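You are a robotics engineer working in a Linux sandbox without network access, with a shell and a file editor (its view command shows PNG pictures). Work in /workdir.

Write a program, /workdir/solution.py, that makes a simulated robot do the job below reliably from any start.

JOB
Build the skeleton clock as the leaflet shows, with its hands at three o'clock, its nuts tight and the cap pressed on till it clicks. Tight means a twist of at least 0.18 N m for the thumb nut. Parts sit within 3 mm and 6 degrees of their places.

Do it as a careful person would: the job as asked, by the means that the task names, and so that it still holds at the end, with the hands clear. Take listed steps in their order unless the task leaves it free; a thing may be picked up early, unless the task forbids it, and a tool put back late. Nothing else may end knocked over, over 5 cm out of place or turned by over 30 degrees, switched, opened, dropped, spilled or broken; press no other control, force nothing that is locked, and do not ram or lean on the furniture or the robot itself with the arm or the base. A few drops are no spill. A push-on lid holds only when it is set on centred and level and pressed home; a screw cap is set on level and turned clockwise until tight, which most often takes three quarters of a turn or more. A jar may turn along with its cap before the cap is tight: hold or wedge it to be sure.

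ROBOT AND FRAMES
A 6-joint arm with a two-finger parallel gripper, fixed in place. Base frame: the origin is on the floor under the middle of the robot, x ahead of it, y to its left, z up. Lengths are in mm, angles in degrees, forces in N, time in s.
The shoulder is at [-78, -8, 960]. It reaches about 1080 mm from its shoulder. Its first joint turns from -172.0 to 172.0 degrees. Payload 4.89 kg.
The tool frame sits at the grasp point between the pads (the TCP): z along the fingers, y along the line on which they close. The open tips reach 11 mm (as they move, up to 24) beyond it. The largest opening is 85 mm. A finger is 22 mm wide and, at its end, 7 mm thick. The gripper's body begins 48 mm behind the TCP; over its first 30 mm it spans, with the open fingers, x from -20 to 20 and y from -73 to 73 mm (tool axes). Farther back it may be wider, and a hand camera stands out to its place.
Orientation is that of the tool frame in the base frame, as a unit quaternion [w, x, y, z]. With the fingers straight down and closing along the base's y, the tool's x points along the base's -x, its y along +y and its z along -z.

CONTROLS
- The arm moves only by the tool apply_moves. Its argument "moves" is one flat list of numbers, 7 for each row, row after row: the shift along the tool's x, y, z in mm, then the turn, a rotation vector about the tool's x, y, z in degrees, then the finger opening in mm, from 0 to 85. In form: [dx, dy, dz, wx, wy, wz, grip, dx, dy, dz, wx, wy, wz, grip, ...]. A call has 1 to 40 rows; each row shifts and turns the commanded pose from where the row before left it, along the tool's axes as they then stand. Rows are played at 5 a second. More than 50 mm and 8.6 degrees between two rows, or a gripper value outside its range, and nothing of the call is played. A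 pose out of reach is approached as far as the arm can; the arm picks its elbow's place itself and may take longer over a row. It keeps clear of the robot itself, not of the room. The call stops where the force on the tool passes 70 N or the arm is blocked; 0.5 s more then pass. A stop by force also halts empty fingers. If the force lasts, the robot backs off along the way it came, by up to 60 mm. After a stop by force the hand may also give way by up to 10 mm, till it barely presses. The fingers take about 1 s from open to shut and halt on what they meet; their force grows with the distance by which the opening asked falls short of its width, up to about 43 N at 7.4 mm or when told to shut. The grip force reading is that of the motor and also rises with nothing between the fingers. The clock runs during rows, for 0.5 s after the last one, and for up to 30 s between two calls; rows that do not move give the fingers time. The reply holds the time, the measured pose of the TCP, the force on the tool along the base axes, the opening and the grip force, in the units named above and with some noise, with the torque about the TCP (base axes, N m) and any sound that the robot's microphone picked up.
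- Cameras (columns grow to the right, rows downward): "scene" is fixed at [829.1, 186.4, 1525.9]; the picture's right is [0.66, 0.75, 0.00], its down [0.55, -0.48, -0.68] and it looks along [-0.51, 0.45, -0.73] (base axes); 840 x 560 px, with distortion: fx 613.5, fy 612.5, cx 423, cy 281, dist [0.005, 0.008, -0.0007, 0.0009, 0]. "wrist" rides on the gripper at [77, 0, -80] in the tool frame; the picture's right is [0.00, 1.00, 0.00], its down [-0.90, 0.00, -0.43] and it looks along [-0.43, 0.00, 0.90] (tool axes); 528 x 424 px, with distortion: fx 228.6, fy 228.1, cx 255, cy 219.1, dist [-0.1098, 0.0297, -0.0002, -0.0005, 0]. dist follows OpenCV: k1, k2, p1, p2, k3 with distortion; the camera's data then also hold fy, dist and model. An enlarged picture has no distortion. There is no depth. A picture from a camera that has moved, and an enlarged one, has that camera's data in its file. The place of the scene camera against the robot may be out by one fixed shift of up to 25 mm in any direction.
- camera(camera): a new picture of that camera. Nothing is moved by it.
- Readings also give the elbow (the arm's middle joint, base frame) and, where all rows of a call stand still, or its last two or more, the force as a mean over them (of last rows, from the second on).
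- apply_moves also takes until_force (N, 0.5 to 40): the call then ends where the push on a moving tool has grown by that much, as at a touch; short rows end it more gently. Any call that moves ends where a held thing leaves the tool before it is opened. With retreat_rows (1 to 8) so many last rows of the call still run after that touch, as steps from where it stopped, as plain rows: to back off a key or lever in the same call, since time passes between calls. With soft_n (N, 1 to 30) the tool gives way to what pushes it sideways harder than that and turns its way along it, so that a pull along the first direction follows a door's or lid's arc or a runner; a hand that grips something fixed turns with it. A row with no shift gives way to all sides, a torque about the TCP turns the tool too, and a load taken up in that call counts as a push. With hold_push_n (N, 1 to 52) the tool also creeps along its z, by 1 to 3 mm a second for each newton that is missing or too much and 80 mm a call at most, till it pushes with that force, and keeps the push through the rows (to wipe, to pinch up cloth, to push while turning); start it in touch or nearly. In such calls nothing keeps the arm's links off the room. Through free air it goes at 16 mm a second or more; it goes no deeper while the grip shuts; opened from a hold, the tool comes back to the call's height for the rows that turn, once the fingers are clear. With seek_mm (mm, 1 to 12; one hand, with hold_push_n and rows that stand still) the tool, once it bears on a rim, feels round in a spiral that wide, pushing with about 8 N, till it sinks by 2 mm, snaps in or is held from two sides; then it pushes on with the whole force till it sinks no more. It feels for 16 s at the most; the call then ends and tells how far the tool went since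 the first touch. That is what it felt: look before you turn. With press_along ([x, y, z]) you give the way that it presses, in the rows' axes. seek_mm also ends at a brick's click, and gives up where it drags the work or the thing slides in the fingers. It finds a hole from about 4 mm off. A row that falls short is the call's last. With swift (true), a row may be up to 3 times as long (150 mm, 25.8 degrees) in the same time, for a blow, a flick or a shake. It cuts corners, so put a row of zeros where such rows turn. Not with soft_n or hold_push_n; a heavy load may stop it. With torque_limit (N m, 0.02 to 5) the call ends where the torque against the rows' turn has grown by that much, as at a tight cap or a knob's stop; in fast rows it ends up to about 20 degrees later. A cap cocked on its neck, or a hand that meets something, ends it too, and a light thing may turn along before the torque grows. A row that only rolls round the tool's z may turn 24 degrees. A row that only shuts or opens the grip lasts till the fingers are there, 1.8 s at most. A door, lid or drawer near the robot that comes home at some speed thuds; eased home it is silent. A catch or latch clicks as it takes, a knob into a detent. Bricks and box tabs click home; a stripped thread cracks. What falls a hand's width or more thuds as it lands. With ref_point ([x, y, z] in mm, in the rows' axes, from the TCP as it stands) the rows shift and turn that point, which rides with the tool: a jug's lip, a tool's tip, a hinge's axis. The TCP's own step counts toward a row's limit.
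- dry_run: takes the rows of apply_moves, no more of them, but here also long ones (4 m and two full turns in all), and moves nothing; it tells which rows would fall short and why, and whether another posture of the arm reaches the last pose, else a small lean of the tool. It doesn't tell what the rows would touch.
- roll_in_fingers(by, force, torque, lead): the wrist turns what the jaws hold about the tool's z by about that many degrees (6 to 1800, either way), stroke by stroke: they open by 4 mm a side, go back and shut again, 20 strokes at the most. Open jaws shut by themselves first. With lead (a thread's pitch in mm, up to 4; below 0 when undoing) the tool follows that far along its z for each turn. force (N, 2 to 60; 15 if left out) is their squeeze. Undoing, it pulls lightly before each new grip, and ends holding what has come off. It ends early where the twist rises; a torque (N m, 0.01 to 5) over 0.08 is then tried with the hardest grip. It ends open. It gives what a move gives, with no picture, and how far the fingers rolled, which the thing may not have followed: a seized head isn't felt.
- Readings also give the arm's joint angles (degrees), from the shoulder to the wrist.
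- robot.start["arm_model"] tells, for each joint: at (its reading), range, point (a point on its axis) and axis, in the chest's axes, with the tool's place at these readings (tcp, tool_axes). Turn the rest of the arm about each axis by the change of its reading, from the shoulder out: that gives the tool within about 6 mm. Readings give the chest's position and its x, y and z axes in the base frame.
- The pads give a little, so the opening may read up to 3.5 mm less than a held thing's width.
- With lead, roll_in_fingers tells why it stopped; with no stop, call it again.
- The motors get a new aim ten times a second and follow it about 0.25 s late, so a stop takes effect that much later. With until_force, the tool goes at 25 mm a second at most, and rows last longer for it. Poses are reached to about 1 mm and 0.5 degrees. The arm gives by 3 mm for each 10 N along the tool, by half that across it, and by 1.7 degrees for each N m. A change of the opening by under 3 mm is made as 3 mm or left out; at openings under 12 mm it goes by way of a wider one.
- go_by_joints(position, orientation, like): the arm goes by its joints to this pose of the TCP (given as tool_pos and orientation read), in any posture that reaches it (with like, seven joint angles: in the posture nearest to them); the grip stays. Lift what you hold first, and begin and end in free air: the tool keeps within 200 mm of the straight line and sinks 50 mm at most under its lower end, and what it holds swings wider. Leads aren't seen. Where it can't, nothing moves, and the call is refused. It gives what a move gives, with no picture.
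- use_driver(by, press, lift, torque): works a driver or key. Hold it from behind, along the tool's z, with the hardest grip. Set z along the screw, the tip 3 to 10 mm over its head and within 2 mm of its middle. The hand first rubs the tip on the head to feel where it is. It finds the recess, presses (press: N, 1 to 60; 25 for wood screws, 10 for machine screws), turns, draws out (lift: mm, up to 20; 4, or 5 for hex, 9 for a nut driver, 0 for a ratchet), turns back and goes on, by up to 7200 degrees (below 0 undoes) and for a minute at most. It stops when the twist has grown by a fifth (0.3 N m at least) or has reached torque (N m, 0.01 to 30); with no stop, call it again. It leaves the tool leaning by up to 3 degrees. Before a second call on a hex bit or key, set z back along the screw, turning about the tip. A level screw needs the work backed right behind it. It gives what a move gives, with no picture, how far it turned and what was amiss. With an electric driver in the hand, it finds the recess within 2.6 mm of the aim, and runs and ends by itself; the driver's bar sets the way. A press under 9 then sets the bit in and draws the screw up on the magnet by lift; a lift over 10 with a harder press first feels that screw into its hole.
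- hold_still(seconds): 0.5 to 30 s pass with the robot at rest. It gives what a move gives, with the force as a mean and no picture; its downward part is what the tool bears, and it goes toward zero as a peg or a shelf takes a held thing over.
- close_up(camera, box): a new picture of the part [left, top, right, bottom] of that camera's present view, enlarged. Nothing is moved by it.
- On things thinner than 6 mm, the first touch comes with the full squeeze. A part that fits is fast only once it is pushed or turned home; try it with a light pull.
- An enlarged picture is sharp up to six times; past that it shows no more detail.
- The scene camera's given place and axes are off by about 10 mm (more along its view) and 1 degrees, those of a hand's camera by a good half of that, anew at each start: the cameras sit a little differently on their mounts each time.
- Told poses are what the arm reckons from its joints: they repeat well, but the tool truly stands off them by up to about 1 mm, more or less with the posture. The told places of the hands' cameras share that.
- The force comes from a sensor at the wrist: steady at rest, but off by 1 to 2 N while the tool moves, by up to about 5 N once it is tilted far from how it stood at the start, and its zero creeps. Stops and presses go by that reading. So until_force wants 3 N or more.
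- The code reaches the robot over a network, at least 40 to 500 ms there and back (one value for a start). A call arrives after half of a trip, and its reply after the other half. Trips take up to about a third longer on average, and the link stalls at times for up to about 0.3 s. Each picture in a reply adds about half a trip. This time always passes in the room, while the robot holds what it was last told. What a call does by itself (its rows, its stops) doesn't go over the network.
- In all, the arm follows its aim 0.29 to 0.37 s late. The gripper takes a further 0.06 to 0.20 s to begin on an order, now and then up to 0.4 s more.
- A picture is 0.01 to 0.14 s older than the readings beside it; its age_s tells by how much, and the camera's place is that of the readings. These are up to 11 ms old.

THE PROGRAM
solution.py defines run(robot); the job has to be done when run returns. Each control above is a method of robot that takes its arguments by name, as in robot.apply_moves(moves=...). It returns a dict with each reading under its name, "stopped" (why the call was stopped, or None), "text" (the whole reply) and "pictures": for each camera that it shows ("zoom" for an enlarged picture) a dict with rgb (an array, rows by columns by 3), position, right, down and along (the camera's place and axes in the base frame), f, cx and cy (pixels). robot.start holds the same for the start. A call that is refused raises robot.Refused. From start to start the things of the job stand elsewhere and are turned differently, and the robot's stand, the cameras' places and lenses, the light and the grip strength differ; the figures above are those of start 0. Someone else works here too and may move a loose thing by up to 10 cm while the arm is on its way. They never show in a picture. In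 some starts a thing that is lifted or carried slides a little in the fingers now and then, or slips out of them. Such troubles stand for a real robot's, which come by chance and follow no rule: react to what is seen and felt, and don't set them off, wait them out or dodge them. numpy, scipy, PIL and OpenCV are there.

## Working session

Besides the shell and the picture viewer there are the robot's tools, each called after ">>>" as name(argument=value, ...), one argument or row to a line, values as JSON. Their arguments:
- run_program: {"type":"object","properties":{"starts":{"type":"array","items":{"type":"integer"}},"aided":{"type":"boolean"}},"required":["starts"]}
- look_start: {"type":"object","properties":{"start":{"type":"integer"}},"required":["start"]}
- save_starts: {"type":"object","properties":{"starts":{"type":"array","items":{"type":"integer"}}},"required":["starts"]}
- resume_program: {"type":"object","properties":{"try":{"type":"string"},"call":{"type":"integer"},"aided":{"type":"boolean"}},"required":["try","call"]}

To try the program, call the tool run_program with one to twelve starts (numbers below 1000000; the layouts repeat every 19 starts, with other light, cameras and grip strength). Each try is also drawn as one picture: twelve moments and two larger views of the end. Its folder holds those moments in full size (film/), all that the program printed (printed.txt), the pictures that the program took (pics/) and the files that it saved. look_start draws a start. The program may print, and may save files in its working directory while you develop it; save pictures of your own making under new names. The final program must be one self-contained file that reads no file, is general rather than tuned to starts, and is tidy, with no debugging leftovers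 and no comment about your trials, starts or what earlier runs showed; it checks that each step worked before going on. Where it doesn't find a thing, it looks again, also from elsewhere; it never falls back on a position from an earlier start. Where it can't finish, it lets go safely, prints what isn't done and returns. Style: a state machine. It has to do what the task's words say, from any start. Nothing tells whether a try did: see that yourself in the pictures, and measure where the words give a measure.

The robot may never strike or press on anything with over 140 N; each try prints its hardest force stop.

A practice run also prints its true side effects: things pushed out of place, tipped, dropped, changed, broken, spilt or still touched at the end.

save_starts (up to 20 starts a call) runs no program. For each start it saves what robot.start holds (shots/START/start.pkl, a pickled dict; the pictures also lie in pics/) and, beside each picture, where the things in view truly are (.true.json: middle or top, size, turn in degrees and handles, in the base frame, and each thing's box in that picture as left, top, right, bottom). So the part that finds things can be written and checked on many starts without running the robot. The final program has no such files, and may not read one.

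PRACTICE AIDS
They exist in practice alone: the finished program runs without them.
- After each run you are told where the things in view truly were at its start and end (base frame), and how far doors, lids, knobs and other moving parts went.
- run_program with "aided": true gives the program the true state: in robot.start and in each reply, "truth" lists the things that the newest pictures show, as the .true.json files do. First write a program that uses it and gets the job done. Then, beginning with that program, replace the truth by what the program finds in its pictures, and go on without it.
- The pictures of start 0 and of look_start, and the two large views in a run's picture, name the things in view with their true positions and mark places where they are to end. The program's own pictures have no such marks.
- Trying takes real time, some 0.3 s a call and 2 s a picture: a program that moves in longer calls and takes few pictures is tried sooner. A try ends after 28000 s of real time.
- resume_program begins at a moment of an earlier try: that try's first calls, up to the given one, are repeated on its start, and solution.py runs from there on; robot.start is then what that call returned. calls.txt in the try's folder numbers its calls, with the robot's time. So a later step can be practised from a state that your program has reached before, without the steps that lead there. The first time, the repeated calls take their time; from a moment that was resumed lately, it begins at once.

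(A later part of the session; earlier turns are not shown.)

>>> run_program(
  starts=[43,44,51,41,55,47,49,50,52,53,54,45],
)

```text
start 43: the program ran to its end; ended at 1132 s after 512 calls; force stops 0; side effects: none; picture: runs/022_start43/film.png
truly, at the start (base frame, mm): clock backboard middle [680.0, 324.0, 790.0], turned 137.0 degrees; copper gear middle [445.0, 693.0, 762.0], turned 95.0 degrees; steel gear middle [434.0, 375.0, 751.0], turned 13.0 degrees; brass gear middle [478.0, 267.0, 755.0], turned -172.0 degrees; steel bridge middle [884.0, 67.0, 755.0], turned -17.0 degrees; clock dial middle [1018.0, 171.0, 755.0], turned 153.0 degrees; hour hand middle [463.0, 382.0, 745.0], turned 31.0 degrees; minute hand middle [499.0, 420.0, 745.0], turned 16.0 degrees; clock bell middle [413.0, 553.0, 750.0], turned -2.0 degrees; thumb nut middle [724.0, 114.0, 747.0], turned -148.0 degrees; thumb nut middle [714.0, 41.0, 747.0], turned 100.0 degrees; thumb nut middle [781.0, -38.0, 747.0], turned 149.0 degrees; brass cap middle [352.0, 617.0, 747.0], turned 153.0 degrees; peg board middle [523.0, 609.0, 752.0], turned -41.0 degrees
truly, at the end (base frame, mm): clock backboard middle [680.0, 324.0, 790.0], turned 137.0 degrees; copper gear middle [738.0, 366.0, 767.0], turned 173.0 degrees; steel gear middle [705.0, 376.0, 770.0], turned 52.0 degrees; brass gear middle [696.0, 341.0, 774.0], turned -165.0 degrees; steel bridge middle [696.0, 342.0, 794.0], turned -43.0 degrees; clock dial middle [696.0, 341.0, 804.0], turned 137.0 degrees; hour hand middle [463.0, 382.0, 745.0], turned 31.0 degrees; minute hand middle [499.0, 420.0, 745.0], turned 16.0 degrees; clock bell middle [623.0, 262.0, 781.0], turned -16.0 degrees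; thumb nut middle [757.0, 285.0, 807.0], turned -100.0 degrees; thumb nut middle [635.0, 398.0, 807.0], turned 172.0 degrees; thumb nut middle [623.0, 262.0, 801.0], turned -121.0 degrees; brass cap middle [352.0, 617.0, 747.0], turned 153.0 degrees; dial rest middle [907.0, 143.0, 746.0], turned -17.0 degrees; leaflet middle [882.0, 537.0, 873.0], turned -55.0 degrees; peg board middle [523.0, 609.0, 752.0], turned -41.0 degrees
932 ALIGN: the thumb nut slipped out of the fingers
967 SURVEY: the arm did not get where it was sent (None)
1009 ALIGN: the thumb nut slipped out of the fingers
1074 RUN_DOWN: the nut does not come to bear
1105 RUN_DOWN: the nut does not come to bear
1130 RUN_DOWN: the nut does not come to bear
1130 not done: bell's thumb nut, hour hand at three, minute hand at twelve, cap
end 1132 s, real 1526 s, cpu 77, 341 MB, steps 8

start 44: the program ran to its end; ended at 1269 s after 570 calls; force stops 0; side effects: none; picture: runs/022_start44/film.png
truly, at the start (base frame, mm): clock backboard middle [847.0, 324.0, 790.0], turned -127.0 degrees; copper gear middle [488.0, 323.0, 748.0], turned 177.0 degrees; steel gear middle [556.0, 270.0, 751.0], turned -54.0 degrees; brass gear middle [493.0, 482.0, 755.0], turned 22.0 degrees; steel bridge middle [927.0, 33.0, 755.0], turned -42.0 degrees; clock dial middle [1072.0, 88.0, 757.0], turned -30.0 degrees; hour hand middle [652.0, 293.0, 745.0], turned -7.0 degrees; minute hand middle [439.0, 420.0, 745.0], turned 10.0 degrees; clock bell middle [707.0, 566.0, 750.0], turned 28.0 degrees; thumb nut middle [778.0, 93.0, 747.0], turned 40.0 degrees; thumb nut middle [818.0, -47.0, 747.0], turned -123.0 degrees; thumb nut middle [783.0, 157.0, 747.0], turned 13.0 degrees; brass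 cap middle [443.0, 530.0, 747.0], turned -95.0 degrees
truly, at the end (base frame, mm): clock backboard middle [847.0, 324.0, 790.0], turned -127.0 degrees; copper gear middle [799.0, 376.0, 767.0], turned 149.0 degrees; steel gear middle [792.0, 342.0, 770.0], turned -67.0 degrees; brass gear middle [828.0, 338.0, 774.0], turned 4.0 degrees; steel bridge middle [828.0, 338.0, 794.0], turned 53.0 degrees; clock dial middle [828.0, 338.0, 804.0], turned -127.0 degrees; hour hand middle [819.0, 326.0, 816.0], turned 143.0 degrees; minute hand middle [847.0, 323.0, 826.0], turned -127.0 degrees; clock bell middle [914.0, 273.0, 781.0], turned -15.0 degrees; thumb nut middle [878.0, 404.0, 807.0], turned 97.0 degrees; thumb nut middle [914.0, 273.0, 799.0], turned -53.0 degrees; thumb nut middle [778.0, 272.0, 807.0], turned 64.0 degrees; brass cap middle [828.0, 338.0, 839.0], turned -151.0 degrees; leaflet middle [996.0, 512.0, 873.0], turned -45.0 degrees; dial rest middle [980.0, 93.0, 746.0], turned -42.0 degrees; peg board middle [558.0, 516.0, 752.0], turned -46.0 degrees
124 SEARCH_CLOCK: the copper gear is not seen
end 1268 s, real 1759 s, cpu 96, 386 MB, steps 12

start 51: the program ran to its end; ended at 1205 s after 537 calls; force stops 0; side effects: none; picture: runs/022_start51/film.png
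truly, at the start (base frame, mm): clock backboard middle [453.0, 727.0, 790.0], turned 2.0 degrees; copper gear middle [105.0, 800.0, 762.0], turned -143.0 degrees; steel gear middle [54.0, 915.0, 751.0], turned 48.0 degrees; brass gear middle [236.0, 898.0, 755.0], turned 46.0 degrees; steel bridge middle [742.0, 697.0, 755.0], turned 3.0 degrees; clock dial middle [685.0, 582.0, 747.0], turned -3.0 degrees; hour hand middle [271.0, 671.0, 745.0], turned -65.0 degrees; minute hand middle [182.0, 688.0, 745.0], turned -120.0 degrees; clock bell middle [167.0, 608.0, 750.0], turned -93.0 degrees; thumb nut middle [593.0, 625.0, 747.0], turned -123.0 degrees; thumb nut middle [695.0, 605.0, 747.0], turned -5.0 degrees; thumb nut middle [842.0, 607.0, 747.0], turned 131.0 degrees; brass cap middle [239.0, 625.0, 747.0], turned 142.0 degrees
truly, at the end (base frame, mm): clock backboard middle [453.0, 726.0, 790.0], turned 2.0 degrees; copper gear middle [441.0, 656.0, 767.0], turned 170.0 degrees; steel gear middle [472.0, 672.0, 770.0], turned 81.0 degrees; brass gear middle [454.0, 702.0, 774.0], turned 26.0 degrees; steel bridge middle [454.0, 702.0, 794.0], turned 2.0 degrees; clock dial middle [453.0, 702.0, 804.0], turned 2.0 degrees; hour hand middle [469.0, 702.0, 816.0], turned -89.0 degrees; minute hand middle [453.0, 726.0, 826.0], turned 2.0 degrees; clock bell middle [450.0, 810.0, 781.0], turned -115.0 degrees; thumb nut middle [450.0, 810.0, 799.0], turned -72.0 degrees; thumb nut middle [371.0, 700.0, 807.0], turned 55.0 degrees; thumb nut middle [536.0, 705.0, 807.0], turned -173.0 degrees; brass cap middle [454.0, 702.0, 839.0], turned 156.0 degrees; dial rest middle [737.0, 777.0, 746.0], turned 3.0 degrees; leaflet middle [491.0, 1067.0, 873.0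], turned 1.0 degrees; peg board middle [136.0, 821.0, 752.0], turned 0.0 degrees
end 1205 s, real 1697 s, cpu 78, 348 MB, steps 12

start 41: the program ran to its end; ended at 1320 s after 659 calls; force stops 0; side effects: none; picture: runs/022_start41/film.png
truly, at the start (base frame, mm): clock backboard middle [353.0, 671.0, 790.0], turned 1.0 degrees; copper gear middle [48.0, 560.0, 748.0], turned -27.0 degrees; steel gear middle [188.0, 870.0, 751.0], turned -175.0 degrees; brass gear middle [-18.0, 698.0, 755.0], turned -63.0 degrees; steel bridge middle [670.0, 658.0, 755.0], turned 13.0 degrees; clock dial middle [665.0, 848.0, 758.0], turned -30.0 degrees; hour hand middle [168.0, 677.0, 745.0], turned 49.0 degrees; minute hand middle [176.0, 518.0, 745.0], turned -72.0 degrees; clock bell middle [73.0, 889.0, 750.0], turned 41.0 degrees; thumb nut middle [496.0, 645.0, 747.0], turned -40.0 degrees; thumb nut middle [652.0, 581.0, 747.0], turned 57.0 degrees; thumb nut middle [565.0, 544.0, 747.0], turned 76.0 degrees; brass cap middle [65.0, 718.0, 747.0], turned 19.0 degrees
truly, at the end (base frame, mm): clock backboard middle [353.0, 671.0, 790.0], turned 1.0 degrees; copper gear middle [341.0, 600.0, 767.0], turned -83.0 degrees; steel gear middle [372.0, 616.0, 770.0], turned -132.0 degrees; brass gear middle [354.0, 647.0, 774.0], turned -70.0 degrees; steel bridge middle [354.0, 646.0, 794.0], turned 1.0 degrees; clock dial middle [354.0, 646.0, 804.0], turned 1.0 degrees; hour hand middle [368.0, 647.0, 816.0], turned -89.0 degrees; minute hand middle [353.0, 671.0, 826.0], turned 1.0 degrees; clock bell middle [352.0, 754.0, 781.0], turned 15.0 degrees; thumb nut middle [436.0, 648.0, 807.0], turned 82.0 degrees; thumb nut middle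 [270.0, 646.0, 807.0], turned 116.0 degrees; thumb nut middle [352.0, 755.0, 799.0], turned 143.0 degrees; brass cap middle [353.0, 647.0, 839.0], turned -27.0 degrees; dial rest middle [652.0, 736.0, 746.0], turned 13.0 degrees; peg board middle [67.0, 780.0, 752.0], turned 0.0 degrees
766 LOCATE: the arm did not get where it was sent (None)
1156 LOCATE: the arm did not get where it was sent (None)
end 1320 s, real 1889 s, cpu 89, 358 MB, steps 12

start 55: the program did not end by itself; ended at 349 s after 153 calls; force stops 0; side effects: none; picture: runs/022_start55/film.png
truly, at the start (base frame, mm): clock backboard middle [246.0, 845.0, 790.0], turned -165.0 degrees; copper gear middle [-167.0, 909.0, 748.0], turned 32.0 degrees; steel gear middle [-25.0, 865.0, 765.0], turned -90.0 degrees; brass gear middle [77.0, 630.0, 755.0], turned 119.0 degrees; steel bridge middle [510.0, 741.0, 755.0], turned 4.0 degrees; clock dial middle [510.0, 908.0, 759.0], turned 4.0 degrees; hour hand middle [149.0, 649.0, 745.0], turned -90.0 degrees; minute hand middle [9.0, 755.0, 745.0], turned 73.0 degrees; clock bell middle [-88.0, 737.0, 750.0], turned -146.0 degrees; thumb nut middle [390.0, 598.0, 747.0], turned -175.0 degrees; thumb nut middle [466.0, 593.0, 747.0], turned -88.0 degrees; thumb nut middle [584.0, 580.0, 747.0], turned -111.0 degrees; brass cap middle [4.0, 679.0, 747.0], turned 124.0 degrees
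truly, at the end (base frame, mm): clock backboard middle [246.0, 845.0, 790.0], turned -165.0 degrees; copper gear middle [242.0, 916.0, 767.0], turned 14.0 degrees; steel gear middle [215.0, 894.0, 770.0], turned -178.0 degrees; brass gear middle [240.0, 869.0, 774.0], turned 134.0 degrees; steel bridge middle [240.0, 868.0, 794.0], turned 15.0 degrees; clock dial middle [510.0, 908.0, 759.0], turned 4.0 degrees; hour hand middle [149.0, 649.0, 745.0], turned -90.0 degrees; minute hand middle [9.0, 755.0, 745.0], turned 73.0 degrees; clock bell middle [-88.0, 737.0, 750.0], turned -146.0 degrees; thumb nut middle [390.0, 598.0, 747.0], turned -175.0 degrees; thumb nut middle [466.0, 593.0, 747.0], turned -88.0 degrees; brass cap middle [4.0, 679.0, 747.0], turned 124.0 degrees; dial rest middle [505.0, 821.0, 746.0], turned 4.0 degrees; leaflet middle [241.0, 1110.0, 873.0], turned 1.0 degrees

start 47: the program ran to its end; ended at 1423 s after 648 calls; force stops 0; side effects: none; picture: runs/022_start47/film.png
truly, at the start (base frame, mm): clock backboard middle [730.0, 294.0, 790.0], turned -39.0 degrees; copper gear middle [530.0, 226.0, 748.0], turned 49.0 degrees; steel gear middle [494.0, 599.0, 765.0], turned -42.0 degrees; brass gear middle [389.0, 627.0, 755.0], turned -176.0 degrees; steel bridge middle [824.0, 58.0, 755.0], turned -57.0 degrees; clock dial middle [1010.0, 84.0, 755.0], turned -96.0 degrees; hour hand middle [611.0, 398.0, 745.0], turned -47.0 degrees; minute hand middle [518.0, 337.0, 745.0], turned 55.0 degrees; clock bell middle [516.0, 438.0, 750.0], turned 168.0 degrees; thumb nut middle [620.0, 129.0, 747.0], turned 159.0 degrees; thumb nut middle [796.0, -14.0, 747.0], turned -54.0 degrees; thumb nut middle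 [872.0, -98.0, 747.0], turned -122.0 degrees; brass cap middle [422.0, 473.0, 747.0], turned 28.0 degrees; dial rest middle [892.0, 101.0, 746.0], turned -57.0 degrees
truly, at the end (base frame, mm): clock backboard middle [730.0, 294.0, 790.0], turned -39.0 degrees; copper gear middle [675.0, 249.0, 767.0], turned 21.0 degrees; steel gear middle [708.0, 240.0, 770.0], turned -15.0 degrees; brass gear middle [715.0, 276.0, 774.0], turned 130.0 degrees; steel bridge middle [715.0, 275.0, 794.0], turned -39.0 degrees; clock dial middle [714.0, 275.0, 804.0], turned -39.0 degrees; hour hand middle [727.0, 266.0, 816.0], turned -128.0 degrees; minute hand middle [730.0, 294.0, 826.0], turned -39.0 degrees; clock bell middle [783.0, 359.0, 781.0], turned 154.0 degrees; thumb nut middle [779.0, 223.0, 807.0], turned -172.0 degrees; thumb nut middle [783.0, 359.0, 799.0], turned 19.0 degrees; thumb nut middle [650.0, 328.0, 807.0], turned -54.0 degrees; brass cap middle [715.0, 276.0, 839.0], turned 13.0 degrees; dial rest middle [892.0, 101.0, 746.0], turned -57.0 degrees; leaflet middle [970.0, 490.0, 873.0], turned -50.0 degrees; peg board middle [589.0, 562.0, 752.0], turned -40.0 degrees
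247 ALIGN: the brass gear slipped out of the fingers
676 GRASP: the thumb nut is no longer where it lay
end 1423 s, real 1782 s, cpu 99, 362 MB, steps 12

start 49: the program ran to its end; ended at 1269 s after 574 calls; force stops 0; side effects: none; picture: runs/022_start49/film.png
truly, at the start (base frame, mm): clock backboard middle [779.0, 385.0, 790.0], turned -53.0 degrees; copper gear middle [503.0, 385.0, 748.0], turned 127.0 degrees; steel gear middle [617.0, 698.0, 751.0], turned -18.0 degrees; brass gear middle [372.0, 481.0, 755.0], turned 65.0 degrees; steel bridge middle [899.0, 95.0, 755.0], turned -45.0 degrees; clock dial middle [990.0, 222.0, 758.0], turned -101.0 degrees; hour hand middle [604.0, 442.0, 745.0], turned 136.0 degrees; minute hand middle [522.0, 451.0, 745.0], turned -52.0 degrees; clock bell middle [454.0, 708.0, 750.0], turned 31.0 degrees; thumb nut middle [721.0, 191.0, 747.0], turned -14.0 degrees; thumb nut middle [804.0, 44.0, 747.0], turned 97.0 degrees; thumb nut middle [923.0, -67.0, 747.0], turned -67.0 degrees; brass cap middle [496.0, 486.0, 747.0], turned -77.0 degrees
truly, at the end (base frame, mm): clock backboard middle [778.0, 385.0, 790.0], turned -53.0 degrees; copper gear middle [714.0, 354.0, 767.0], turned 67.0 degrees; steel gear middle [745.0, 337.0, 770.0], turned -5.0 degrees; brass gear middle [759.0, 371.0, 774.0], turned 42.0 degrees; steel bridge middle [760.0, 371.0, 794.0], turned -53.0 degrees; clock dial middle [759.0, 370.0, 804.0], turned -53.0 degrees; hour hand middle [768.0, 359.0, 816.0], turned -143.0 degrees; minute hand middle [778.0, 385.0, 826.0], turned -53.0 degrees; clock bell middle [845.0, 435.0, 781.0], turned -8.0 degrees; thumb nut middle [809.0, 304.0, 807.0], turned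 39.0 degrees; thumb nut middle [846.0, 435.0, 799.0], turned 177.0 degrees; thumb nut middle [710.0, 437.0, 807.0], turned 11.0 degrees; brass cap middle [759.0, 371.0, 839.0], turned -46.0 degrees; leaflet middle [982.0, 575.0, 873.0], turned -43.0 degrees; peg board middle [599.0, 575.0, 752.0], turned -45.0 degrees; dial rest middle [956.0, 152.0, 746.0], turned -45.0 degrees
end 1269 s, real 1787 s, cpu 79, 346 MB, steps 12

start 50: the program ran to its end; ended at 1480 s after 741 calls; force stops 0; side effects: none; picture: runs/022_start50/film.png
truly, at the start (base frame, mm): clock backboard middle [789.0, 419.0, 790.0], turned -44.0 degrees; copper gear middle [541.0, 359.0, 748.0], turned -104.0 degrees; steel gear middle [509.0, 451.0, 751.0], turned 135.0 degrees; brass gear middle [556.0, 626.0, 755.0], turned 176.0 degrees; steel bridge middle [904.0, 184.0, 755.0], turned -33.0 degrees; clock dial middle [1007.0, 334.0, 759.0], turned -45.0 degrees; hour hand middle [590.0, 425.0, 745.0], turned -67.0 degrees; minute hand middle [602.0, 535.0, 745.0], turned -113.0 degrees; clock bell middle [371.0, 551.0, 750.0], turned -31.0 degrees; thumb nut middle [787.0, 140.0, 747.0], turned 24.0 degrees; thumb nut middle [855.0, 28.0, 747.0], turned -156.0 degrees; thumb nut middle [837.0, 91.0, 747.0], turned -107.0 degrees; brass cap middle [497.0, 596.0, 747.0], turned -32.0 degrees
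truly, at the end (base frame, mm): clock backboard middle [789.0, 418.0, 790.0], turned -44.0 degrees; copper gear middle [731.0, 377.0, 767.0], turned -139.0 degrees; steel gear middle [764.0, 366.0, 770.0], turned 161.0 degrees; brass gear middle [772.0, 401.0, 774.0], turned 161.0 degrees; steel bridge middle [772.0, 401.0, 794.0], turned -44.0 degrees; clock dial middle [772.0, 400.0, 804.0], turned -44.0 degrees; hour hand middle [783.0, 391.0, 816.0], turned -132.0 degrees; minute hand middle [789.0, 418.0, 826.0], turned -44.0 degrees; clock bell middle [847.0, 479.0, 781.0], turned -63.0 degrees; thumb nut middle [847.0, 479.0, 799.0], turned 92.0 degrees; thumb nut middle [712.0, 458.0, 807.0], turned -83.0 degrees; thumb nut middle [832.0, 344.0, 807.0], turned -61.0 degrees; brass cap middle [772.0, 401.0, 839.0], turned -62.0 degrees; leaflet middle [957.0, 637.0, 873.0], turned -44.0 degrees; dial rest middle [947.0, 250.0, 746.0], turned -33.0 degrees; peg board middle [602.0, 689.0, 752.0], turned -45.0 degrees
122 GRASP: the copper gear is no longer where it lay
597 LOCATE: the arm did not get where it was sent (None)
854 LOCATE: the arm did not get where it was sent (None)
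end 1480 s, real 1874 s, cpu 112, 368 MB, steps 12

start 52: the program ran to its end; ended at 1617 s after 824 calls; force stops 0; side effects: none; picture: runs/022_start52/film.png
truly, at the start (base frame, mm): clock backboard middle [795.0, 233.0, 790.0], turned 129.0 degrees; copper gear middle [533.0, 269.0, 748.0], turned 131.0 degrees; steel gear middle [585.0, 339.0, 751.0], turned -48.0 degrees; brass gear middle [617.0, 599.0, 769.0], turned 52.0 degrees; steel bridge middle [947.0, -24.0, 755.0], turned -27.0 degrees; clock dial middle [1064.0, 107.0, 759.0], turned -111.0 degrees; hour hand middle [594.0, 193.0, 745.0], turned -43.0 degrees; minute hand middle [554.0, 384.0, 745.0], turned 132.0 degrees; clock bell middle [497.0, 465.0, 750.0], turned 28.0 degrees; thumb nut middle [695.0, 51.0, 747.0], turned -152.0 degrees; thumb nut middle [755.0, 3.0, 747.0], turned -76.0 degrees; thumb nut middle [829.0, -12.0, 747.0], turned 138.0 degrees; brass cap middle [446.0, 512.0, 747.0], turned -96.0 degrees; peg board middle [684.0, 512.0, 752.0], turned -37.0 degrees
truly, at the end (base frame, mm): clock backboard middle [795.0, 233.0, 790.0], turned 129.0 degrees; copper gear middle [858.0, 266.0, 767.0], turned 116.0 degrees; steel gear middle [827.0, 282.0, 770.0], turned -16.0 degrees; brass gear middle [814.0, 248.0, 774.0], turned 33.0 degrees; steel bridge middle [813.0, 248.0, 794.0], turned -51.0 degrees; clock dial middle [814.0, 248.0, 804.0], turned 129.0 degrees; hour hand middle [804.0, 260.0, 816.0], turned 39.0 degrees; minute hand middle [796.0, 233.0, 826.0], turned 129.0 degrees; clock bell middle [730.0, 180.0, 781.0], turned -4.0 degrees; thumb nut middle [761.0, 312.0, 807.0], turned -83.0 degrees; thumb nut middle [866.0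, 183.0, 807.0], turned -25.0 degrees; thumb nut middle [730.0, 180.0, 799.0], turned -176.0 degrees; brass cap middle [814.0, 248.0, 839.0], turned -129.0 degrees; leaflet middle [973.0, 501.0, 873.0], turned -47.0 degrees; dial rest middle [982.0, 47.0, 746.0], turned -27.0 degrees; peg board middle [684.0, 512.0, 752.0], turned -37.0 degrees
163 GRASP: the steel gear is no longer where it lay
413 ALIGN: the dial slipped out of the fingers
932 LOCATE: the arm did not get where it was sent (None)
1373 LOCATE: the arm did not get where it was sent (None)
1473 ALIGN: the cap slipped out of the fingers
1540 SURVEY: the arm did not get where it was sent (None)
end 1617 s, real 1994 s, cpu 120, 396 MB, steps 12

start 53: the program ran to its end; ended at 1353 s after 665 calls; force stops 0; side effects: none; picture: runs/022_start53/film.png
truly, at the start (base frame, mm): clock backboard middle [802.0, 324.0, 790.0], turned -51.0 degrees; copper gear middle [536.0, 253.0, 748.0], turned 123.0 degrees; steel gear middle [734.0, 500.0, 766.0], turned 165.0 degrees; brass gear middle [644.0, 466.0, 755.0], turned 52.0 degrees; steel bridge middle [936.0, 93.0, 755.0], turned -24.0 degrees; clock dial middle [1009.0, 222.0, 756.0], turned -126.0 degrees; hour hand middle [625.0, 456.0, 745.0], turned -115.0 degrees; minute hand middle [602.0, 358.0, 745.0], turned -112.0 degrees; clock bell middle [506.0, 473.0, 750.0], turned -39.0 degrees; thumb nut middle [796.0, 69.0, 747.0], turned 160.0 degrees; thumb nut middle [869.0, 17.0, 747.0], turned -103.0 degrees; thumb nut middle [904.0, -42.0, 747.0], turned 107.0 degrees; brass cap middle [461.0, 527.0, 747.0], turned 121.0 degrees
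truly, at the end (base frame, mm): clock backboard middle [801.0, 324.0, 790.0], turned -50.0 degrees; copper gear middle [739.0, 290.0, 767.0], turned 81.0 degrees; steel gear middle [771.0, 275.0, 770.0], turned -158.0 degrees; brass gear middle [783.0, 309.0, 774.0], turned 45.0 degrees; steel bridge middle [783.0, 309.0, 794.0], turned -51.0 degrees; clock dial middle [782.0, 308.0, 804.0], turned -51.0 degrees; hour hand middle [793.0, 297.0, 816.0], turned -140.0 degrees; minute hand middle [802.0, 324.0, 826.0], turned -51.0 degrees; clock bell middle [867.0, 377.0, 781.0], turned -52.0 degrees; thumb nut middle [866.0, 377.0, 799.0], turned -138.0 degrees; thumb nut middle [730.0, 373.0, 807.0], turned -37.0 degrees; thumb nut middle [836.0, 245.0, 807.0], turned 157.0 degrees; brass cap middle [783.0, 309.0, 839.0], turned 71.0 degrees; dial rest middle [967.0, 166.0, 746.0], turned -24.0 degrees; leaflet middle [956.0, 604.0, 873.0], turned -42.0 degrees; peg board middle [668.0, 553.0, 752.0], turned -56.0 degrees
315 ALIGN: the backboard is not where it was
327 ALIGN: the backboard is not where it was
536 LOCATE: the arm did not get where it was sent (None)
784 LOCATE: the arm did not get where it was sent (None)
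854 SURVEY: the arm did not get where it was sent (None)
880 GRASP: the bell is no longer where it lay
end 1353 s, real 1792 s, cpu 97, 359 MB, steps 12

start 54: the program ran to its end; ended at 1937 s after 846 calls; force stops 0; side effects: none; picture: runs/022_start54/film.png
truly, at the start (base frame, mm): clock backboard middle [667.0, 269.0, 790.0], turned -48.0 degrees; copper gear middle [663.0, 554.0, 748.0], turned 109.0 degrees; steel gear middle [371.0, 397.0, 751.0], turned 177.0 degrees; brass gear middle [523.0, 567.0, 769.0], turned 116.0 degrees; steel bridge middle [856.0, 124.0, 755.0], turned -71.0 degrees; clock dial middle [975.0, 208.0, 759.0], turned -131.0 degrees; hour hand middle [516.0, 382.0, 745.0], turned 33.0 degrees; minute hand middle [478.0, 324.0, 745.0], turned -124.0 degrees; clock bell middle [392.0, 540.0, 750.0], turned 45.0 degrees; thumb nut middle [740.0, 47.0, 747.0], turned -155.0 degrees; thumb nut middle [709.0, 97.0, 747.0], turned -70.0 degrees; thumb nut middle [844.0, -7.0, 747.0], turned 166.0 degrees; brass cap middle [514.0, 449.0, 747.0], turned -51.0 degrees
truly, at the end (base frame, mm): clock backboard middle [667.0, 268.0, 790.0], turned -49.0 degrees; copper gear middle [606.0, 232.0, 767.0], turned 47.0 degrees; steel gear middle [637.0, 218.0, 770.0], turned 164.0 degrees; brass gear middle [649.0, 252.0, 774.0], turned 60.0 degrees; steel bridge middle [650.0, 252.0, 794.0], turned -49.0 degrees; clock dial middle [650.0, 252.0, 804.0], turned -48.0 degrees; hour hand middle [659.0, 241.0, 816.0], turned -139.0 degrees; minute hand middle [495.0, 292.0, 745.0], turned 148.0 degrees; clock bell middle [731.0, 323.0, 781.0], turned 8.0 degrees; thumb nut middle [730.0, 323.0, 799.0],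 turned -82.0 degrees; thumb nut middle [704.0, 190.0, 807.0], turned -26.0 degrees; thumb nut middle [595.0, 315.0, 807.0], turned -142.0 degrees; brass cap middle [514.0, 449.0, 747.0], turned -51.0 degrees; peg board middle [564.0, 540.0, 752.0], turned -45.0 degrees; leaflet middle [859.0, 593.0, 873.0], turned -43.0 degrees; dial rest middle [932.0, 151.0, 746.0], turned -71.0 degrees
427 ALIGN: the thumb nut slipped out of the fingers
475 SURVEY: the arm did not get where it was sent (None)
743 LOCATE: the arm did not get where it was sent (None)
1026 LOCATE: the arm did not get where it was sent (None)
1446 ALIGN: the minute hand slipped out of the fingers
1502 SURVEY: the arm did not get where it was sent (None)
1550 SEARCH_CLOCK: the minute hand is not seen
1748 SEARCH_CLOCK: the minute hand is not seen
1911 SEARCH_CLOCK: the minute hand is not seen
1928 not done: minute hand at twelve, cap
end 1936 s, real 2049 s, cpu 101, 345 MB, steps 10

start 45: the program ran to its end; ended at 1425 s after 706 calls; force stops 0; side effects: none; picture: runs/022_start45/film.png
truly, at the start (base frame, mm): clock backboard middle [360.0, 737.0, 790.0], turned -7.0 degrees; copper gear middle [145.0, 600.0, 748.0], turned -110.0 degrees; steel gear middle [62.0, 546.0, 751.0], turned -31.0 degrees; brass gear middle [136.0, 797.0, 769.0], turned -82.0 degrees; steel bridge middle [591.0, 608.0, 755.0], turned -17.0 degrees; clock dial middle [599.0, 744.0, 758.0], turned 71.0 degrees; hour hand middle [148.0, 679.0, 745.0], turned -25.0 degrees; minute hand middle [60.0, 681.0, 745.0], turned 162.0 degrees; clock bell middle [-139.0, 732.0, 750.0], turned 124.0 degrees; thumb nut middle [386.0, 561.0, 747.0], turned 170.0 degrees; thumb nut middle [562.0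, 518.0, 747.0], turned -66.0 degrees; thumb nut middle [722.0, 627.0, 747.0], turned -176.0 degrees; brass cap middle [34.0, 565.0, 747.0], turned 154.0 degrees; peg board middle [83.0, 810.0, 752.0], turned 10.0 degrees
truly, at the end (base frame, mm): clock backboard middle [360.0, 736.0, 790.0], turned -7.0 degrees; copper gear middle [338.0, 669.0, 767.0], turned -163.0 degrees; steel gear middle [371.0, 679.0, 770.0], turned -42.0 degrees; brass gear middle [357.0, 712.0, 774.0], turned -91.0 degrees; steel bridge middle [357.0, 713.0, 794.0], turned -7.0 degrees; clock dial middle [357.0, 713.0, 804.0], turned -7.0 degrees; hour hand middle [372.0, 711.0, 816.0], turned -98.0 degrees; minute hand middle [360.0, 736.0, 826.0], turned -7.0 degrees; clock bell middle [370.0, 820.0, 781.0], turned 81.0 degrees; thumb nut middle [275.0, 723.0, 807.0], turned -139.0 degrees; thumb nut middle [440.0, 703.0, 807.0], turned -24.0 degrees; thumb nut middle [370.0, 820.0, 799.0], turned -128.0 degrees; brass cap middle [357.0, 713.0, 839.0], turned 135.0 degrees; leaflet middle [426.0, 1043.0, 873.0], turned 3.0 degrees; dial rest middle [615.0, 684.0, 746.0], turned -17.0 degrees; peg board middle [83.0, 810.0, 752.0], turned 10.0 degrees
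500 LOCATE: the arm did not get where it was sent (None)
720 LOCATE: the arm did not get where it was sent (None)
854 ALIGN: the thumb nut slipped out of the fingers
902 SURVEY: the arm did not get where it was sent (None)
924 SEARCH_CLOCK: the thumb nut is not seen
1207 LOCATE: the arm did not get where it was sent (None)
end 1425 s, real 1797 s, cpu 102, 365 MB, steps 12
```

```bash
cd /workdir; grep -h "travel fail" runs/022_start*/notes.txt | sed 's/np.float64//g; s/posture.*joint angles/J/; s/elbow.*//' | cut -c1-250; echo; tail -n 4 runs/022_start55/notes.txt; tail -n 3 runs/022_start55/calls.txt; for s in 41; do grep -n -B3 -A3 " 766\.[0-9] s\| 765\.[0-9] s" runs/022_start$s/calls.txt; done
```

```text
  765.6 locate     travel fail: wanted [117.75 899.86 904.49] tilt 159.5 yaw -90.8 is [114.6 895.4 904. ] tilt 159.5 yaw -90.1 J: [72.5, 59.3, 0.0, 38.5, 102.1, 69.9, -18.3] 
 1155.7 locate     travel fail: wanted [204.   537.67 890.38] tilt 162.0 yaw -100.3 is [209.5 534.9 891.1] tilt 162.2 yaw -99.1 J: [53.3, 18.4, 0.0, 106.9, 116.7, 74.3, -28.8] 
  932.0 align      travel fail: wanted [621.39 261.82 841.  ] tilt 179.7 yaw -114.9 is [751.8  16.6 823.9] tilt 179.6 yaw -178.2 posture [((618.0), (-1.0)), ((579.0), (-15.0)), ((548.0), (-28.0)), ((528.0), (-41.0)), ((521.0), (-53.0))]  
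  967.3 survey     travel fail: wanted [ 427.72  431.59 1040.34] tilt 180.0 yaw -130.4 is [ 423.5  429.6 1036.7] tilt 179.7 yaw -130.1 J: [36.1, 9.2, 0.0, 95.6, 104.8, 90.2, -13.8] 
 1008.6 align      travel fail: wanted [621.5  262.53 841.1 ] tilt 179.9 yaw -114.9 is [622.  262.2 841.6] tilt 179.9 yaw -114.9 J: [12.6, 28.6, 0.0, 101.0, 129.6, 90.2, -52.5] 
  500.0 locate     travel fail: wanted [753.2  594.19 898.15] tilt 156.7 yaw -136.6 is [759.8 626.9 898.9] tilt 156.9 yaw -132.6 J: [28.1, 66.8, 0.0, 26.0, 100.9, 68.4, -20.1] 
  720.0 locate     travel fail: wanted [-104.77  779.62  900.59] tilt 162.0 yaw -74.8 is [-106.5  760.7  902.3] tilt 161.8 yaw -73.0 J: [87.1, 45.5, 0.0, 61.6, 100.6, 73.0, -20.9] 
  854.1 align      travel fail: wanted [371.59 816.8  842.5 ] tilt 172.3 yaw -67.1 is [673.3 651.7 825.5] tilt 172.0 yaw -134.0 posture [((772.0), (-1.0)), ((750.0), (-13.0)), ((736.0), (-24.0)), ((732.0), (-36.0)), ((740.0), (-47.0))] 2, 114.0, 89.0
  901.9 survey     travel fail: wanted [ -90.98  546.53 1040.43] tilt 180.0 yaw -74.6 is [ -92.2  551.  1037.1] tilt 179.9 yaw -74.7 J: [91.9, 10.3, 0.0, 94.3, 104.8, 90.1, -13.4] 
 1207.0 locate     travel fail: wanted [191.74 696.74 889.23] tilt 162.0 yaw -97.0 is [195.2 692.3 890. ] tilt 162.1 yaw -96.2 J: [62.2, 36.2, 0.0, 79.7, 109.1, 73.3, -22.6] 
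  246.6 align      travel fail: wanted [713.6  275.29 893.5 ] tilt 179.7 yaw 177.0 is [472.5 535.9 839.6] tilt 179.8 yaw -141.8 posture [((609.0), (-1.0)), ((585.0), (2.0)), ((571.0), (4.0)), ((568.0), (7.0)), ((579.0), (9.0)), ((605.0), (12.0))] 0.5
  597.0 locate     travel fail: wanted [879.01  49.83 892.43] tilt 162.0 yaw -173.4 is [885.6  52.2 890.8] tilt 162.0 yaw -172.2 J: [-10.7, 53.6, 0.0, 48.3, 96.1, 72.9, -19.4] 
  853.8 locate     travel fail: wanted [428.71 561.41 898.54] tilt 162.0 yaw -119.4 is [427.7 554.8 901.1] tilt 161.9 yaw -118.8 J: [38.6, 30.5, 0.0, 87.4, 111.0, 73.2, -23.7] 
  412.6 align      travel fail: wanted [810.72 257.22 878.93] tilt 142.4 yaw -74.9 is [818.1 288.4 938.4] tilt 158.7 yaw -115.7 posture [((780.0), (-1.0)), ((780.0), (-16.0)), ((781.0), (-30.0)), ((778.0), (-44.0)), ((768.0), (-57.0)), ((747.0), (-70
  932.2 locate     travel fail: wanted [487.8  523.25 899.31] tilt 162.0 yaw -133.1 is [485.5 518.7 899.2] tilt 162.2 yaw -132.6 J: [45.5, 31.9, 0.0, 87.4, 119.7, 107.8, -1.8] 
 1372.7 locate     travel fail: wanted [431.26 569.12 889.66] tilt 162.0 yaw -126.9 is [427.1 566.2 889.3] tilt 161.9 yaw -126.5 J: [52.0, 33.2, 0.0, 86.9, 120.2, 108.1, -1.5] 
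 1472.9 align      travel fail: wanted [812.73 248.56 874.5 ] tilt 179.5 yaw -170.9 is [718.8 317.1 847.1] tilt 179.6 yaw -163.7 posture [((537.0), (5.0)), ((544.0), (3.0)), ((562.0), (1.0)), ((592.0), (-0.0)), ((633.0), (-1.0)), ((683.0), (-1.0))] 9
 1539.6 survey     travel fail: wanted [ 889.85 -215.52 1050.91] tilt 172.0 yaw 165.4 is [ 894.6 -213.8 1047.3] tilt 172.4 yaw 165.8 J: [-23.6, 51.0, 0.0, 32.1, 90.6, 88.9, -9.5] 
  536.5 locate     travel fail: wanted [925.34 -88.77 896.51] tilt 161.3 yaw 177.1 is [944.7 -80.  894.4] tilt 161.4 yaw 179.6 J: [-18.9, 62.7, 0.0, 31.5, 92.7, 71.4, -19.5] 
  783.7 locate     travel fail: wanted [563.86 468.35 900.91] tilt 162.0 yaw -133.3 is [556.8 460.7 899.5] tilt 162.3 yaw -132.0 J: [25.4, 32.0, 0.0, 85.1, 110.3, 73.5, -23.7] 
  854.1 survey     travel fail: wanted [ 841.31 -353.08 1052.33] tilt 172.0 yaw 155.7 is [ 846.  -351.3 1051.5] tilt 172.2 yaw 156.1 J: [-33.4, 50.7, 0.0, 32.1, 90.6, 88.8, -9.3] 
  426.8 align      travel fail: wanted [593.78 313.73 863.01] tilt 179.6 yaw -108.6 is [734.4 132.6 848.9] tilt 179.4 yaw -155.5 posture [((681.0), (2.0)), ((629.0), (-11.0)), ((590.0), (-24.0)), ((562.0), (-36.0)), ((537.0), (-47.0))] 4.3, 90.4, -24
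  474.6 survey     travel fail: wanted [ 181.66  553.79 1040.12] tilt 180.0 yaw -102.4 is [ 179.7  553.7 1035.2] tilt 179.7 yaw -102.3 J: [64.2, 9.7, 0.0, 95.4, 105.2, 90.3, -13.4] 
  743.0 locate     travel fail: wanted [779.82   3.55 893.43] tilt 162.0 yaw -176.1 is [785.5   7.8 895. ] tilt 161.9 yaw -175.3 J: [-15.8, 38.4, 0.0, 75.3, 107.1, 73.1, -21.5] 
 1026.2 locate     travel fail: wanted [450.07 547.76 899.77] tilt 162.0 yaw -121.6 is [441.5 542.9 900.8] tilt 161.6 yaw -120.3 J: [37.0, 30.4, 0.0, 87.5, 110.6, 73.2, -23.7] 
 1446.2 align      travel fail: wanted [649.2  251.72 876.5 ] tilt 180.0 yaw -132.6 is [494.7 319.5 850.1] tilt 179.6 yaw 167.0 posture [((419.0), (54.0)), ((453.0), (28.0)), ((484.0), (4.0)), ((525.0), (-20.0))] 4.8, 133.9, 89.8, 34.8] 
 1502.0 survey     travel fail: wanted [ 181.66  553.79 1040.12] tilt 180.0 yaw -102.4 is [ 179.2  549.2 1039.5] tilt 179.5 yaw -102.3 J: [64.1, 8.9, 0.0, 95.7, 104.9, 90.3, -13.5] 

  338.8 verify     on pin [ 0.2   0.24 50.85] tilt 0.4 yaw 0.3 0.51
  338.8 verify   >> done: bridge
  338.8 locate   -- dial pic 56
  347.9 choose_g -- dial pic 58
151 344.6 s close_up
152 347.9 s apply_moves
153 348.2 s close_up
360-360 762.2 s apply_moves
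361-361 763.3 s apply_moves
362-362 764.5 s apply_moves
363:363 765.6 s apply_moves
364-364 769.3 s apply_moves
365-365 769.5 s close_up
366-366 772.2 s apply_moves
```

```bash
cd /workdir && awk '$1>900' runs/022_start43/notes.txt | grep -v "grasp       z" | cut -c1-190 | head -120
```

```text
  903.1 verify     board n 3 moved [0.12 0.33 0.  ] 0.05 miss 0.18 max 0.25
  903.1 verify     on pin [-0.6  -0.19 29.91] tilt 0.2 yaw -0.0 0.37
  903.1 verify   >> done: bell
  903.1 locate   -- bell's thumb nut pic 94
  915.1 choose_g -- bell's thumb nut pic 96
  915.1 choose_g    thumb nut [780.94 -36.85 740.34] tilt 0.0 yaw -0.0 0.86 lean 0 posture [611.  -2.] spot None
  915.1 grasp    -- bell's thumb nut pic 96
  930.1 grasp      target [780.92 -36.86 740.34] tilt 0.0 yaw -0.0
  930.1 align    -- bell's thumb nut pic 97
  932.0 align       z 83.6 F [-0.4  0.1  0.8] Tz 0.01 w 0.0 part [-263.34   91.27   54.9 ] tilt 0.6 yaw -123.3 stopped in row 5: the held thing left the tool; the commanded pose is  
  932.0 align      travel fail: wanted [621.39 261.82 841.  ] tilt 179.7 yaw -114.9 is [751.8  16.6 823.9] tilt 179.6 yaw -178.2 posture [(np.float64(618.0), np.float64(-1.0)), (np.float64(5
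  932.0 align    >> ALIGN: the thumb nut slipped out of the fingers
  932.0 recover  -- bell's thumb nut pic 97
  933.8 verify   -- bell's thumb nut pic 97
  948.0 verify     board n 4 moved [ 0.1  -0.01  0.  ] 0.00 miss 0.21 max 0.32
  948.0 verify     on pin None
  948.0 survey   -- bell's thumb nut pic 100
  967.3 survey     travel fail: wanted [ 427.72  431.59 1040.34] tilt 180.0 yaw -130.4 is [ 423.5  429.6 1036.7] tilt 179.7 yaw -130.1 posture [(np.float64(554.0), np.float64(-14.0)), (np.fl
  967.3 survey   >> SURVEY: the arm did not get where it was sent (None)
  967.3 recover  -- bell's thumb nut pic 100
  967.3 verify   -- bell's thumb nut pic 100
  974.0 verify     board n 4 moved [ 0.06 -0.31  0.  ] -0.02 miss 0.14 max 0.25
  974.0 verify     on pin None
  974.0 survey   -- bell's thumb nut pic 103
  974.0 survey      minute hand [504.86 397.43 739.25] tilt 1.5 yaw 15.7 0.79
  974.0 survey      hour hand [470.09 369.48 739.41] tilt 1.6 yaw 30.9 0.78
  974.0 survey      thumb nut [755.88 -63.09 749.27] tilt 19.2 yaw 1.1 0.61
  974.0 survey      thumb nut [655.28 422.34 762.25] tilt 17.7 yaw -1.2 0.55
  974.0 survey      minute hand [505.39 385.21 760.85] tilt 7.7 yaw 16.3 0.47
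  974.0 locate   -- bell's thumb nut pic 105
  990.5 choose_g -- bell's thumb nut pic 107
  990.5 choose_g    thumb nut [765.42 -68.29 740.34] tilt 0.0 yaw 0.1 0.62 lean 0 posture [598. -65.] spot None
  990.5 grasp    -- bell's thumb nut pic 107
 1004.4 grasp      target [765.25 -68.13 740.34] tilt 0.0 yaw 0.1
 1004.4 align    -- bell's thumb nut pic 108
 1008.6 align      travel fail: wanted [621.5  262.53 841.1 ] tilt 179.9 yaw -114.9 is [622.  262.2 841.6] tilt 179.9 yaw -114.9 posture [(np.float64(604.0), np.float64(-65.0)), (np.float64(
 1008.6 align    >> ALIGN: the thumb nut slipped out of the fingers
 1008.6 recover  -- bell's thumb nut pic 108
 1010.2 verify   -- bell's thumb nut pic 108
 1017.3 verify     board n 4 moved [-0.18  0.08  0.  ] -0.02 miss 0.13 max 0.21
 1017.3 verify     on pin [-0.19 -0.41 52.57] tilt 0.1 yaw -0.0 0.59
 1017.3 run_down -- bell's thumb nut pic 111
 1024.0 run_down    z 83.3 F [-0.3 -0.1  1. ] Tz 0.01 w 35.5   
 1025.3 run_down    z 93.3 F [-0.2 -0.3  0.3] Tz -0.01 w 35.5   
 1026.5 run_down    z 92.7 F [-0.1  0.2  0.5] Tz -0.01 w 35.5   
 1027.6 run_down    z 94.3 F [-0.1 -0.2  0.9] Tz 0.0 w 35.5   
 1029.8 run_down    z 81.5 F [-0.3 -0.3  1.5] Tz 0.01 w 35.5   
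 1034.6 run_down    z 81.1 F [-0.6  0.1  1.1] Tz 0.03 w 25.0   
 1038.4 run_down    z 81.5 F [ 0.  -0.1  0.7] Tz 0.0 w 34.9   
 1042.9 run_down    z 80.9 F [ 0.2 -0.1  0.7] Tz 0.0 w 25.3   
 1046.7 run_down    z 81.2 F [-0.2  0.   1.1] Tz 0.0 w 35.2   
 1051.7 run_down    z 80.6 F [ 0.6 -0.4  1.1] Tz -0.02 w 25.0   
 1055.5 run_down    z 80.9 F [0.  0.1 0.5] Tz 0.0 w 34.9   
 1060.2 run_down    z 80.6 F [ 0.  -0.3  0.6] Tz 0.01 w 25.0   
 1063.8 run_down    z 80.9 F [-0.1 -0.4  0.6] Tz 0.01 w 34.9   
 1069.5 run_down    z 80.4 F [-0.2 -0.6  0.5] Tz -0.01 w 25.3   
 1073.9 run_down    z 81.1 F [-0.3 -0.3  0.6] Tz 0.01 w 35.2   
 1073.9 run_down >> RUN_DOWN: the nut does not come to bear
 1073.9 recover  -- bell's thumb nut pic 111
 1073.9 verify   -- bell's thumb nut pic 111
 1084.5 verify     board n 4 moved [ 0.12 -0.13  0.  ] 0.02 miss 0.21 max 0.31
 1084.5 verify     on pin [-0.1  -0.42 49.4 ] tilt 0.3 yaw -0.0 0.59
 1084.5 run_down -- bell's thumb nut pic 114
 1092.0 run_down    z 83.5 F [-0.1  0.3  0.4] Tz 0.01 w 35.5   
 1093.4 run_down    z 90.1 F [-0.2 -0.5  0.6] Tz 0.0 w 35.5   
 1095.9 run_down    z 78.1 F [-0.2  0.   0.7] Tz 0.01 w 35.5   
 1100.5 run_down    z 77.7 F [ 0.5 -4.   1. ] Tz 0.02 w 25.0   
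 1104.7 run_down    z 78.1 F [-0.2  0.2  0.7] Tz 0.0 w 34.9   
 1104.7 run_down >> RUN_DOWN: the nut does not come to bear
 1104.7 recover  -- bell's thumb nut pic 114
 1104.7 verify   -- bell's thumb nut pic 114
 1115.5 verify     board n 4 moved [0.2  0.19 0.  ] -0.01 miss 0.19 max 0.29
 1115.5 verify     on pin [-0.33 -0.52 48.54] tilt 0.0 yaw -0.0 0.58
 1115.5 run_down -- bell's thumb nut pic 117
 1123.1 run_down    z 83.8 F [-0.2  0.1  0.5] Tz 0.01 w 34.9   
 1124.6 run_down    z 89.1 F [-0.1 -0.2  0.7] Tz -0.01 w 34.9   
 1125.9 run_down    z 88.9 F [0.  0.2 0.5] Tz -0.01 w 34.9   
 1127.2 run_down    z 89.9 F [-0.1 -0.1  0.4] Tz 0.0 w 34.9   
 1129.6 run_down    z 76.8 F [-0.1 -0.1  1. ] Tz 0.01 w 34.9   
 1129.6 run_down >> RUN_DOWN: the nut does not come to bear
 1129.6 give_up  -- bell's thumb nut pic 117
 1129.6 give_up  >> not done: bell's thumb nut, hour hand at three, minute hand at twelve, cap
```

```bash
cd /workdir/dev && for s in 45 47 52 54; do echo == $s; grep -A14 "slipped out" ../runs/022_start$s/notes.txt | grep -v "board n\|recover\|travel fail\|grasp       z" | cut -c1-140; grep "left the tool" ../runs/022_start$s/notes.txt | grep -v "travel fail" | cut -c1-150; done; grep "search_c\|survey  \|locate   --" ../runs/022_start54/notes.txt | tail -32 | cut -c1-120
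```

```text
== 45
  854.1 align    >> ALIGN: the thumb nut slipped out of the fingers
  855.9 verify   -- bell's thumb nut pic 123
  870.1 verify     on pin None
  870.1 survey   -- bell's thumb nut pic 126
  901.9 survey   >> SURVEY: the arm did not get where it was sent (None)
  901.9 verify   -- bell's thumb nut pic 126
  910.5 verify     on pin None
  910.5 survey   -- bell's thumb nut pic 129
  910.5 survey      cap [ 33.55 564.93 739.23] tilt 0.9 yaw 0.0 0.81
  910.5 survey      minute hand [ 66.37 704.19 739.29] tilt 3.0 yaw 163.2 0.80
  854.1 align       z 85.1 F [-0.6 -0.3 -0.1] Tz 0.01 w 0.0 part [ 323.45 -126.97   55.02] tilt 0.3 yaw 17.1 stopped in row 4: the held thing left the
== 47
  246.6 align    >> ALIGN: the brass gear slipped out of the fingers
  248.4 verify   -- brass gear pic 43
  256.5 verify     on pin None
  256.5 survey   -- brass gear pic 46
  303.0 survey      thumb nut [872.79 -99.33 739.37] tilt 5.2 yaw 0.1 0.86
  303.0 survey      thumb nut [619.14 128.65 740.19] tilt 1.9 yaw 0.0 0.82
  303.0 survey      dial [1008.67   84.05  748.32] tilt 10.6 yaw -96.1 0.82
  303.0 survey      thumb nut [795.94 -14.51 739.2 ] tilt 0.0 yaw 0.0 0.82
  303.0 survey      bridge [823.95  57.32 751.67] tilt 1.0 yaw 122.9 0.72
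  303.0 survey      hour hand [599.53 386.61 740.51] tilt 1.0 yaw -46.8 0.71
  303.0 survey      cap [421.96 471.94 739.92] tilt 0.4 yaw 0.0 0.71
  303.0 survey      minute hand [537.21 321.93 740.24] tilt 1.2 yaw 54.9 0.70
  303.0 survey      bell [515.1  437.08 739.77] tilt 1.7 yaw 0.0 0.68
  246.6 align       z 99.3 F [-0.9  0.7  0.4] Tz -0.01 w 0.0 part [-351.44   51.35   55.1 ] tilt 0.2 yaw 29.2 stopped in row 7: the held thing left th
== 52
  412.6 align    >> ALIGN: the dial slipped out of the fingers
  414.3 verify   -- dial pic 81
  421.8 verify     on pin None
  421.8 survey   -- dial pic 84
  488.9 survey      dial [906.67 336.42 748.09] tilt 11.3 yaw 116.2 0.85
  488.9 survey      thumb nut [754.84   3.65 738.64] tilt 0.1 yaw 0.0 0.83
  488.9 survey      thumb nut [695.02  51.35 738.78] tilt 1.0 yaw 0.0 0.82
  488.9 survey      cap [445.46 512.63 738.98] tilt 1.6 yaw -0.0 0.78
  488.9 survey      thumb nut [828.29 -12.17 738.34] tilt 1.6 yaw 0.0 0.78
  488.9 survey      minute hand [570.9  400.32 738.99] tilt 0.1 yaw 131.6 0.77
  488.9 survey      bell [495.74 464.83 738.98] tilt 1.3 yaw 0.0 0.74
  488.9 survey      hour hand [582.64 181.82 739.26] tilt 1.2 yaw -42.4 0.71
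  488.9 survey      cap [874.68 583.26 742.35] tilt 8.3 yaw -0.0 0.56
--
 1472.9 align    >> ALIGN: the cap slipped out of the fingers
 1474.5 verify   -- cap pic 197
 1487.9 verify     on pin None
 1487.9 survey   -- cap pic 200
 1539.6 survey   >> SURVEY: the arm did not get where it was sent (None)
 1539.6 verify   -- cap pic 200
 1546.8 verify     on pin None
 1546.8 survey   -- cap pic 203
 1546.8 survey      cap [669.5  353.68 739.58] tilt 1.2 yaw -0.0 0.70
 1546.8 locate   -- cap pic 211
  412.6 align       z 199.0 F [ 0.3 -0.3  1.2] Tz 0.01 w 0.0 part [ 24.76 -31.07 167.35] tilt 18.4 yaw -35.9 stopped in row 11: the held thing left th
 1472.9 align       z 107.7 F [-1.3 -0.6 -0.6] Tz 0.0 w 0.0 part [112.58  29.79  81.6 ] tilt 0.4 yaw -148.7 stopped in row 14: the held thing left the
== 54
  426.8 align    >> ALIGN: the thumb nut slipped out of the fingers
  429.0 verify   -- left thumb nut pic 67
  437.7 verify     on pin None
  437.7 survey   -- left thumb nut pic 70
  474.6 survey   >> SURVEY: the arm did not get where it was sent (None)
  474.6 verify   -- left thumb nut pic 70
  488.2 verify     on pin None
  488.2 survey   -- left thumb nut pic 73
  488.2 survey      thumb nut [778.61  77.39 738.  ] tilt 0.6 yaw 0.0 0.84
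  488.2 survey      thumb nut [709.6   95.79 738.24] tilt 2.6 yaw 0.0 0.82
--
 1446.2 align    >> ALIGN: the minute hand slipped out of the fingers
 1448.2 verify   -- minute hand at twelve pic 151
 1465.5 verify     on pin None
 1465.5 survey   -- minute hand at twelve pic 154
 1502.0 survey   >> SURVEY: the arm did not get where it was sent (None)
 1502.0 verify   -- minute hand at twelve pic 154
 1520.5 verify     on pin None
 1520.5 survey   -- minute hand at twelve pic 157
 1520.5 survey      cap [514.13 447.98 740.47] tilt 0.7 yaw -0.0 0.61
 1520.5 locate   -- minute hand at twelve pic 160
  426.8 align       z 108.8 F [ 0.2 -0.6  0.3] Tz -0.02 w 0.0 part [229.41 -15.06  79.9 ] tilt 0.2 yaw 85.0 stopped in row 9: the held thing left the 
 1446.2 align       z 110.0 F [-0.3  0.   0.4] Tz -0.01 w 0.0 part [-152.92  -71.34   82.6 ] tilt 0.4 yaw -60.3 stopped in row 5: the held thing left 
 1090.9 survey      bell [392.36 539.58 739.31] tilt 0.5 yaw 0.0 0.72
 1090.9 survey      cap [514.09 448.05 740.09] tilt 0.1 yaw 0.0 0.71
 1090.9 locate   -- bell pic 124
 1151.8 locate   -- bell's thumb nut pic 132
 1339.2 locate   -- hour hand at three pic 140
 1405.5 locate   -- minute hand at twelve pic 148
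 1465.5 survey   -- minute hand at twelve pic 154
 1502.0 survey     travel fail: wanted [ 181.66  553.79 1040.12] tilt 180.0 yaw -102.4 is [ 179.2  549.2 1039.5] tilt 17
 1502.0 survey   >> SURVEY: the arm did not get where it was sent (None)
 1520.5 survey   -- minute hand at twelve pic 157
 1520.5 survey      cap [514.13 447.98 740.47] tilt 0.7 yaw -0.0 0.61
 1520.5 locate   -- minute hand at twelve pic 160
 1520.5 search_c -- minute hand at twelve pic 160
 1549.8 search_c >> SEARCH_CLOCK: the minute hand is not seen
 1566.9 survey   -- minute hand at twelve pic 167
 1665.1 survey      cap [514.25 448.48 739.72] tilt 1.7 yaw 0.1 0.73
 1665.1 locate   -- minute hand at twelve pic 180
 1665.1 search_c -- minute hand at twelve pic 180
 1701.7 search_c    minute hand [477.56 296.   756.44] tilt 35.3 yaw -119.7 0.36
 1701.7 search_c    cap [514.25 448.48 739.72] tilt 1.7 yaw 0.1 0.73
 1701.7 locate   -- minute hand at twelve pic 184
 1715.0 locate   -- minute hand at twelve pic 186
 1715.0 search_c -- minute hand at twelve pic 186
 1748.0 search_c >> SEARCH_CLOCK: the minute hand is not seen
 1765.0 survey   -- minute hand at twelve pic 193
 1858.5 survey      cap [513.99 448.33 739.71] tilt 0.9 yaw 0.0 0.72
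 1858.5 survey      cap [944.7  656.83 759.2 ] tilt 5.6 yaw -0.0 0.57
 1858.5 survey      minute hand [476.56 305.02 739.65] tilt 3.9 yaw -115.6 0.37
 1858.5 locate   -- minute hand at twelve pic 206
 1877.3 locate   -- minute hand at twelve pic 208
 1877.3 search_c -- minute hand at twelve pic 208
 1910.7 search_c >> SEARCH_CLOCK: the minute hand is not seen
```

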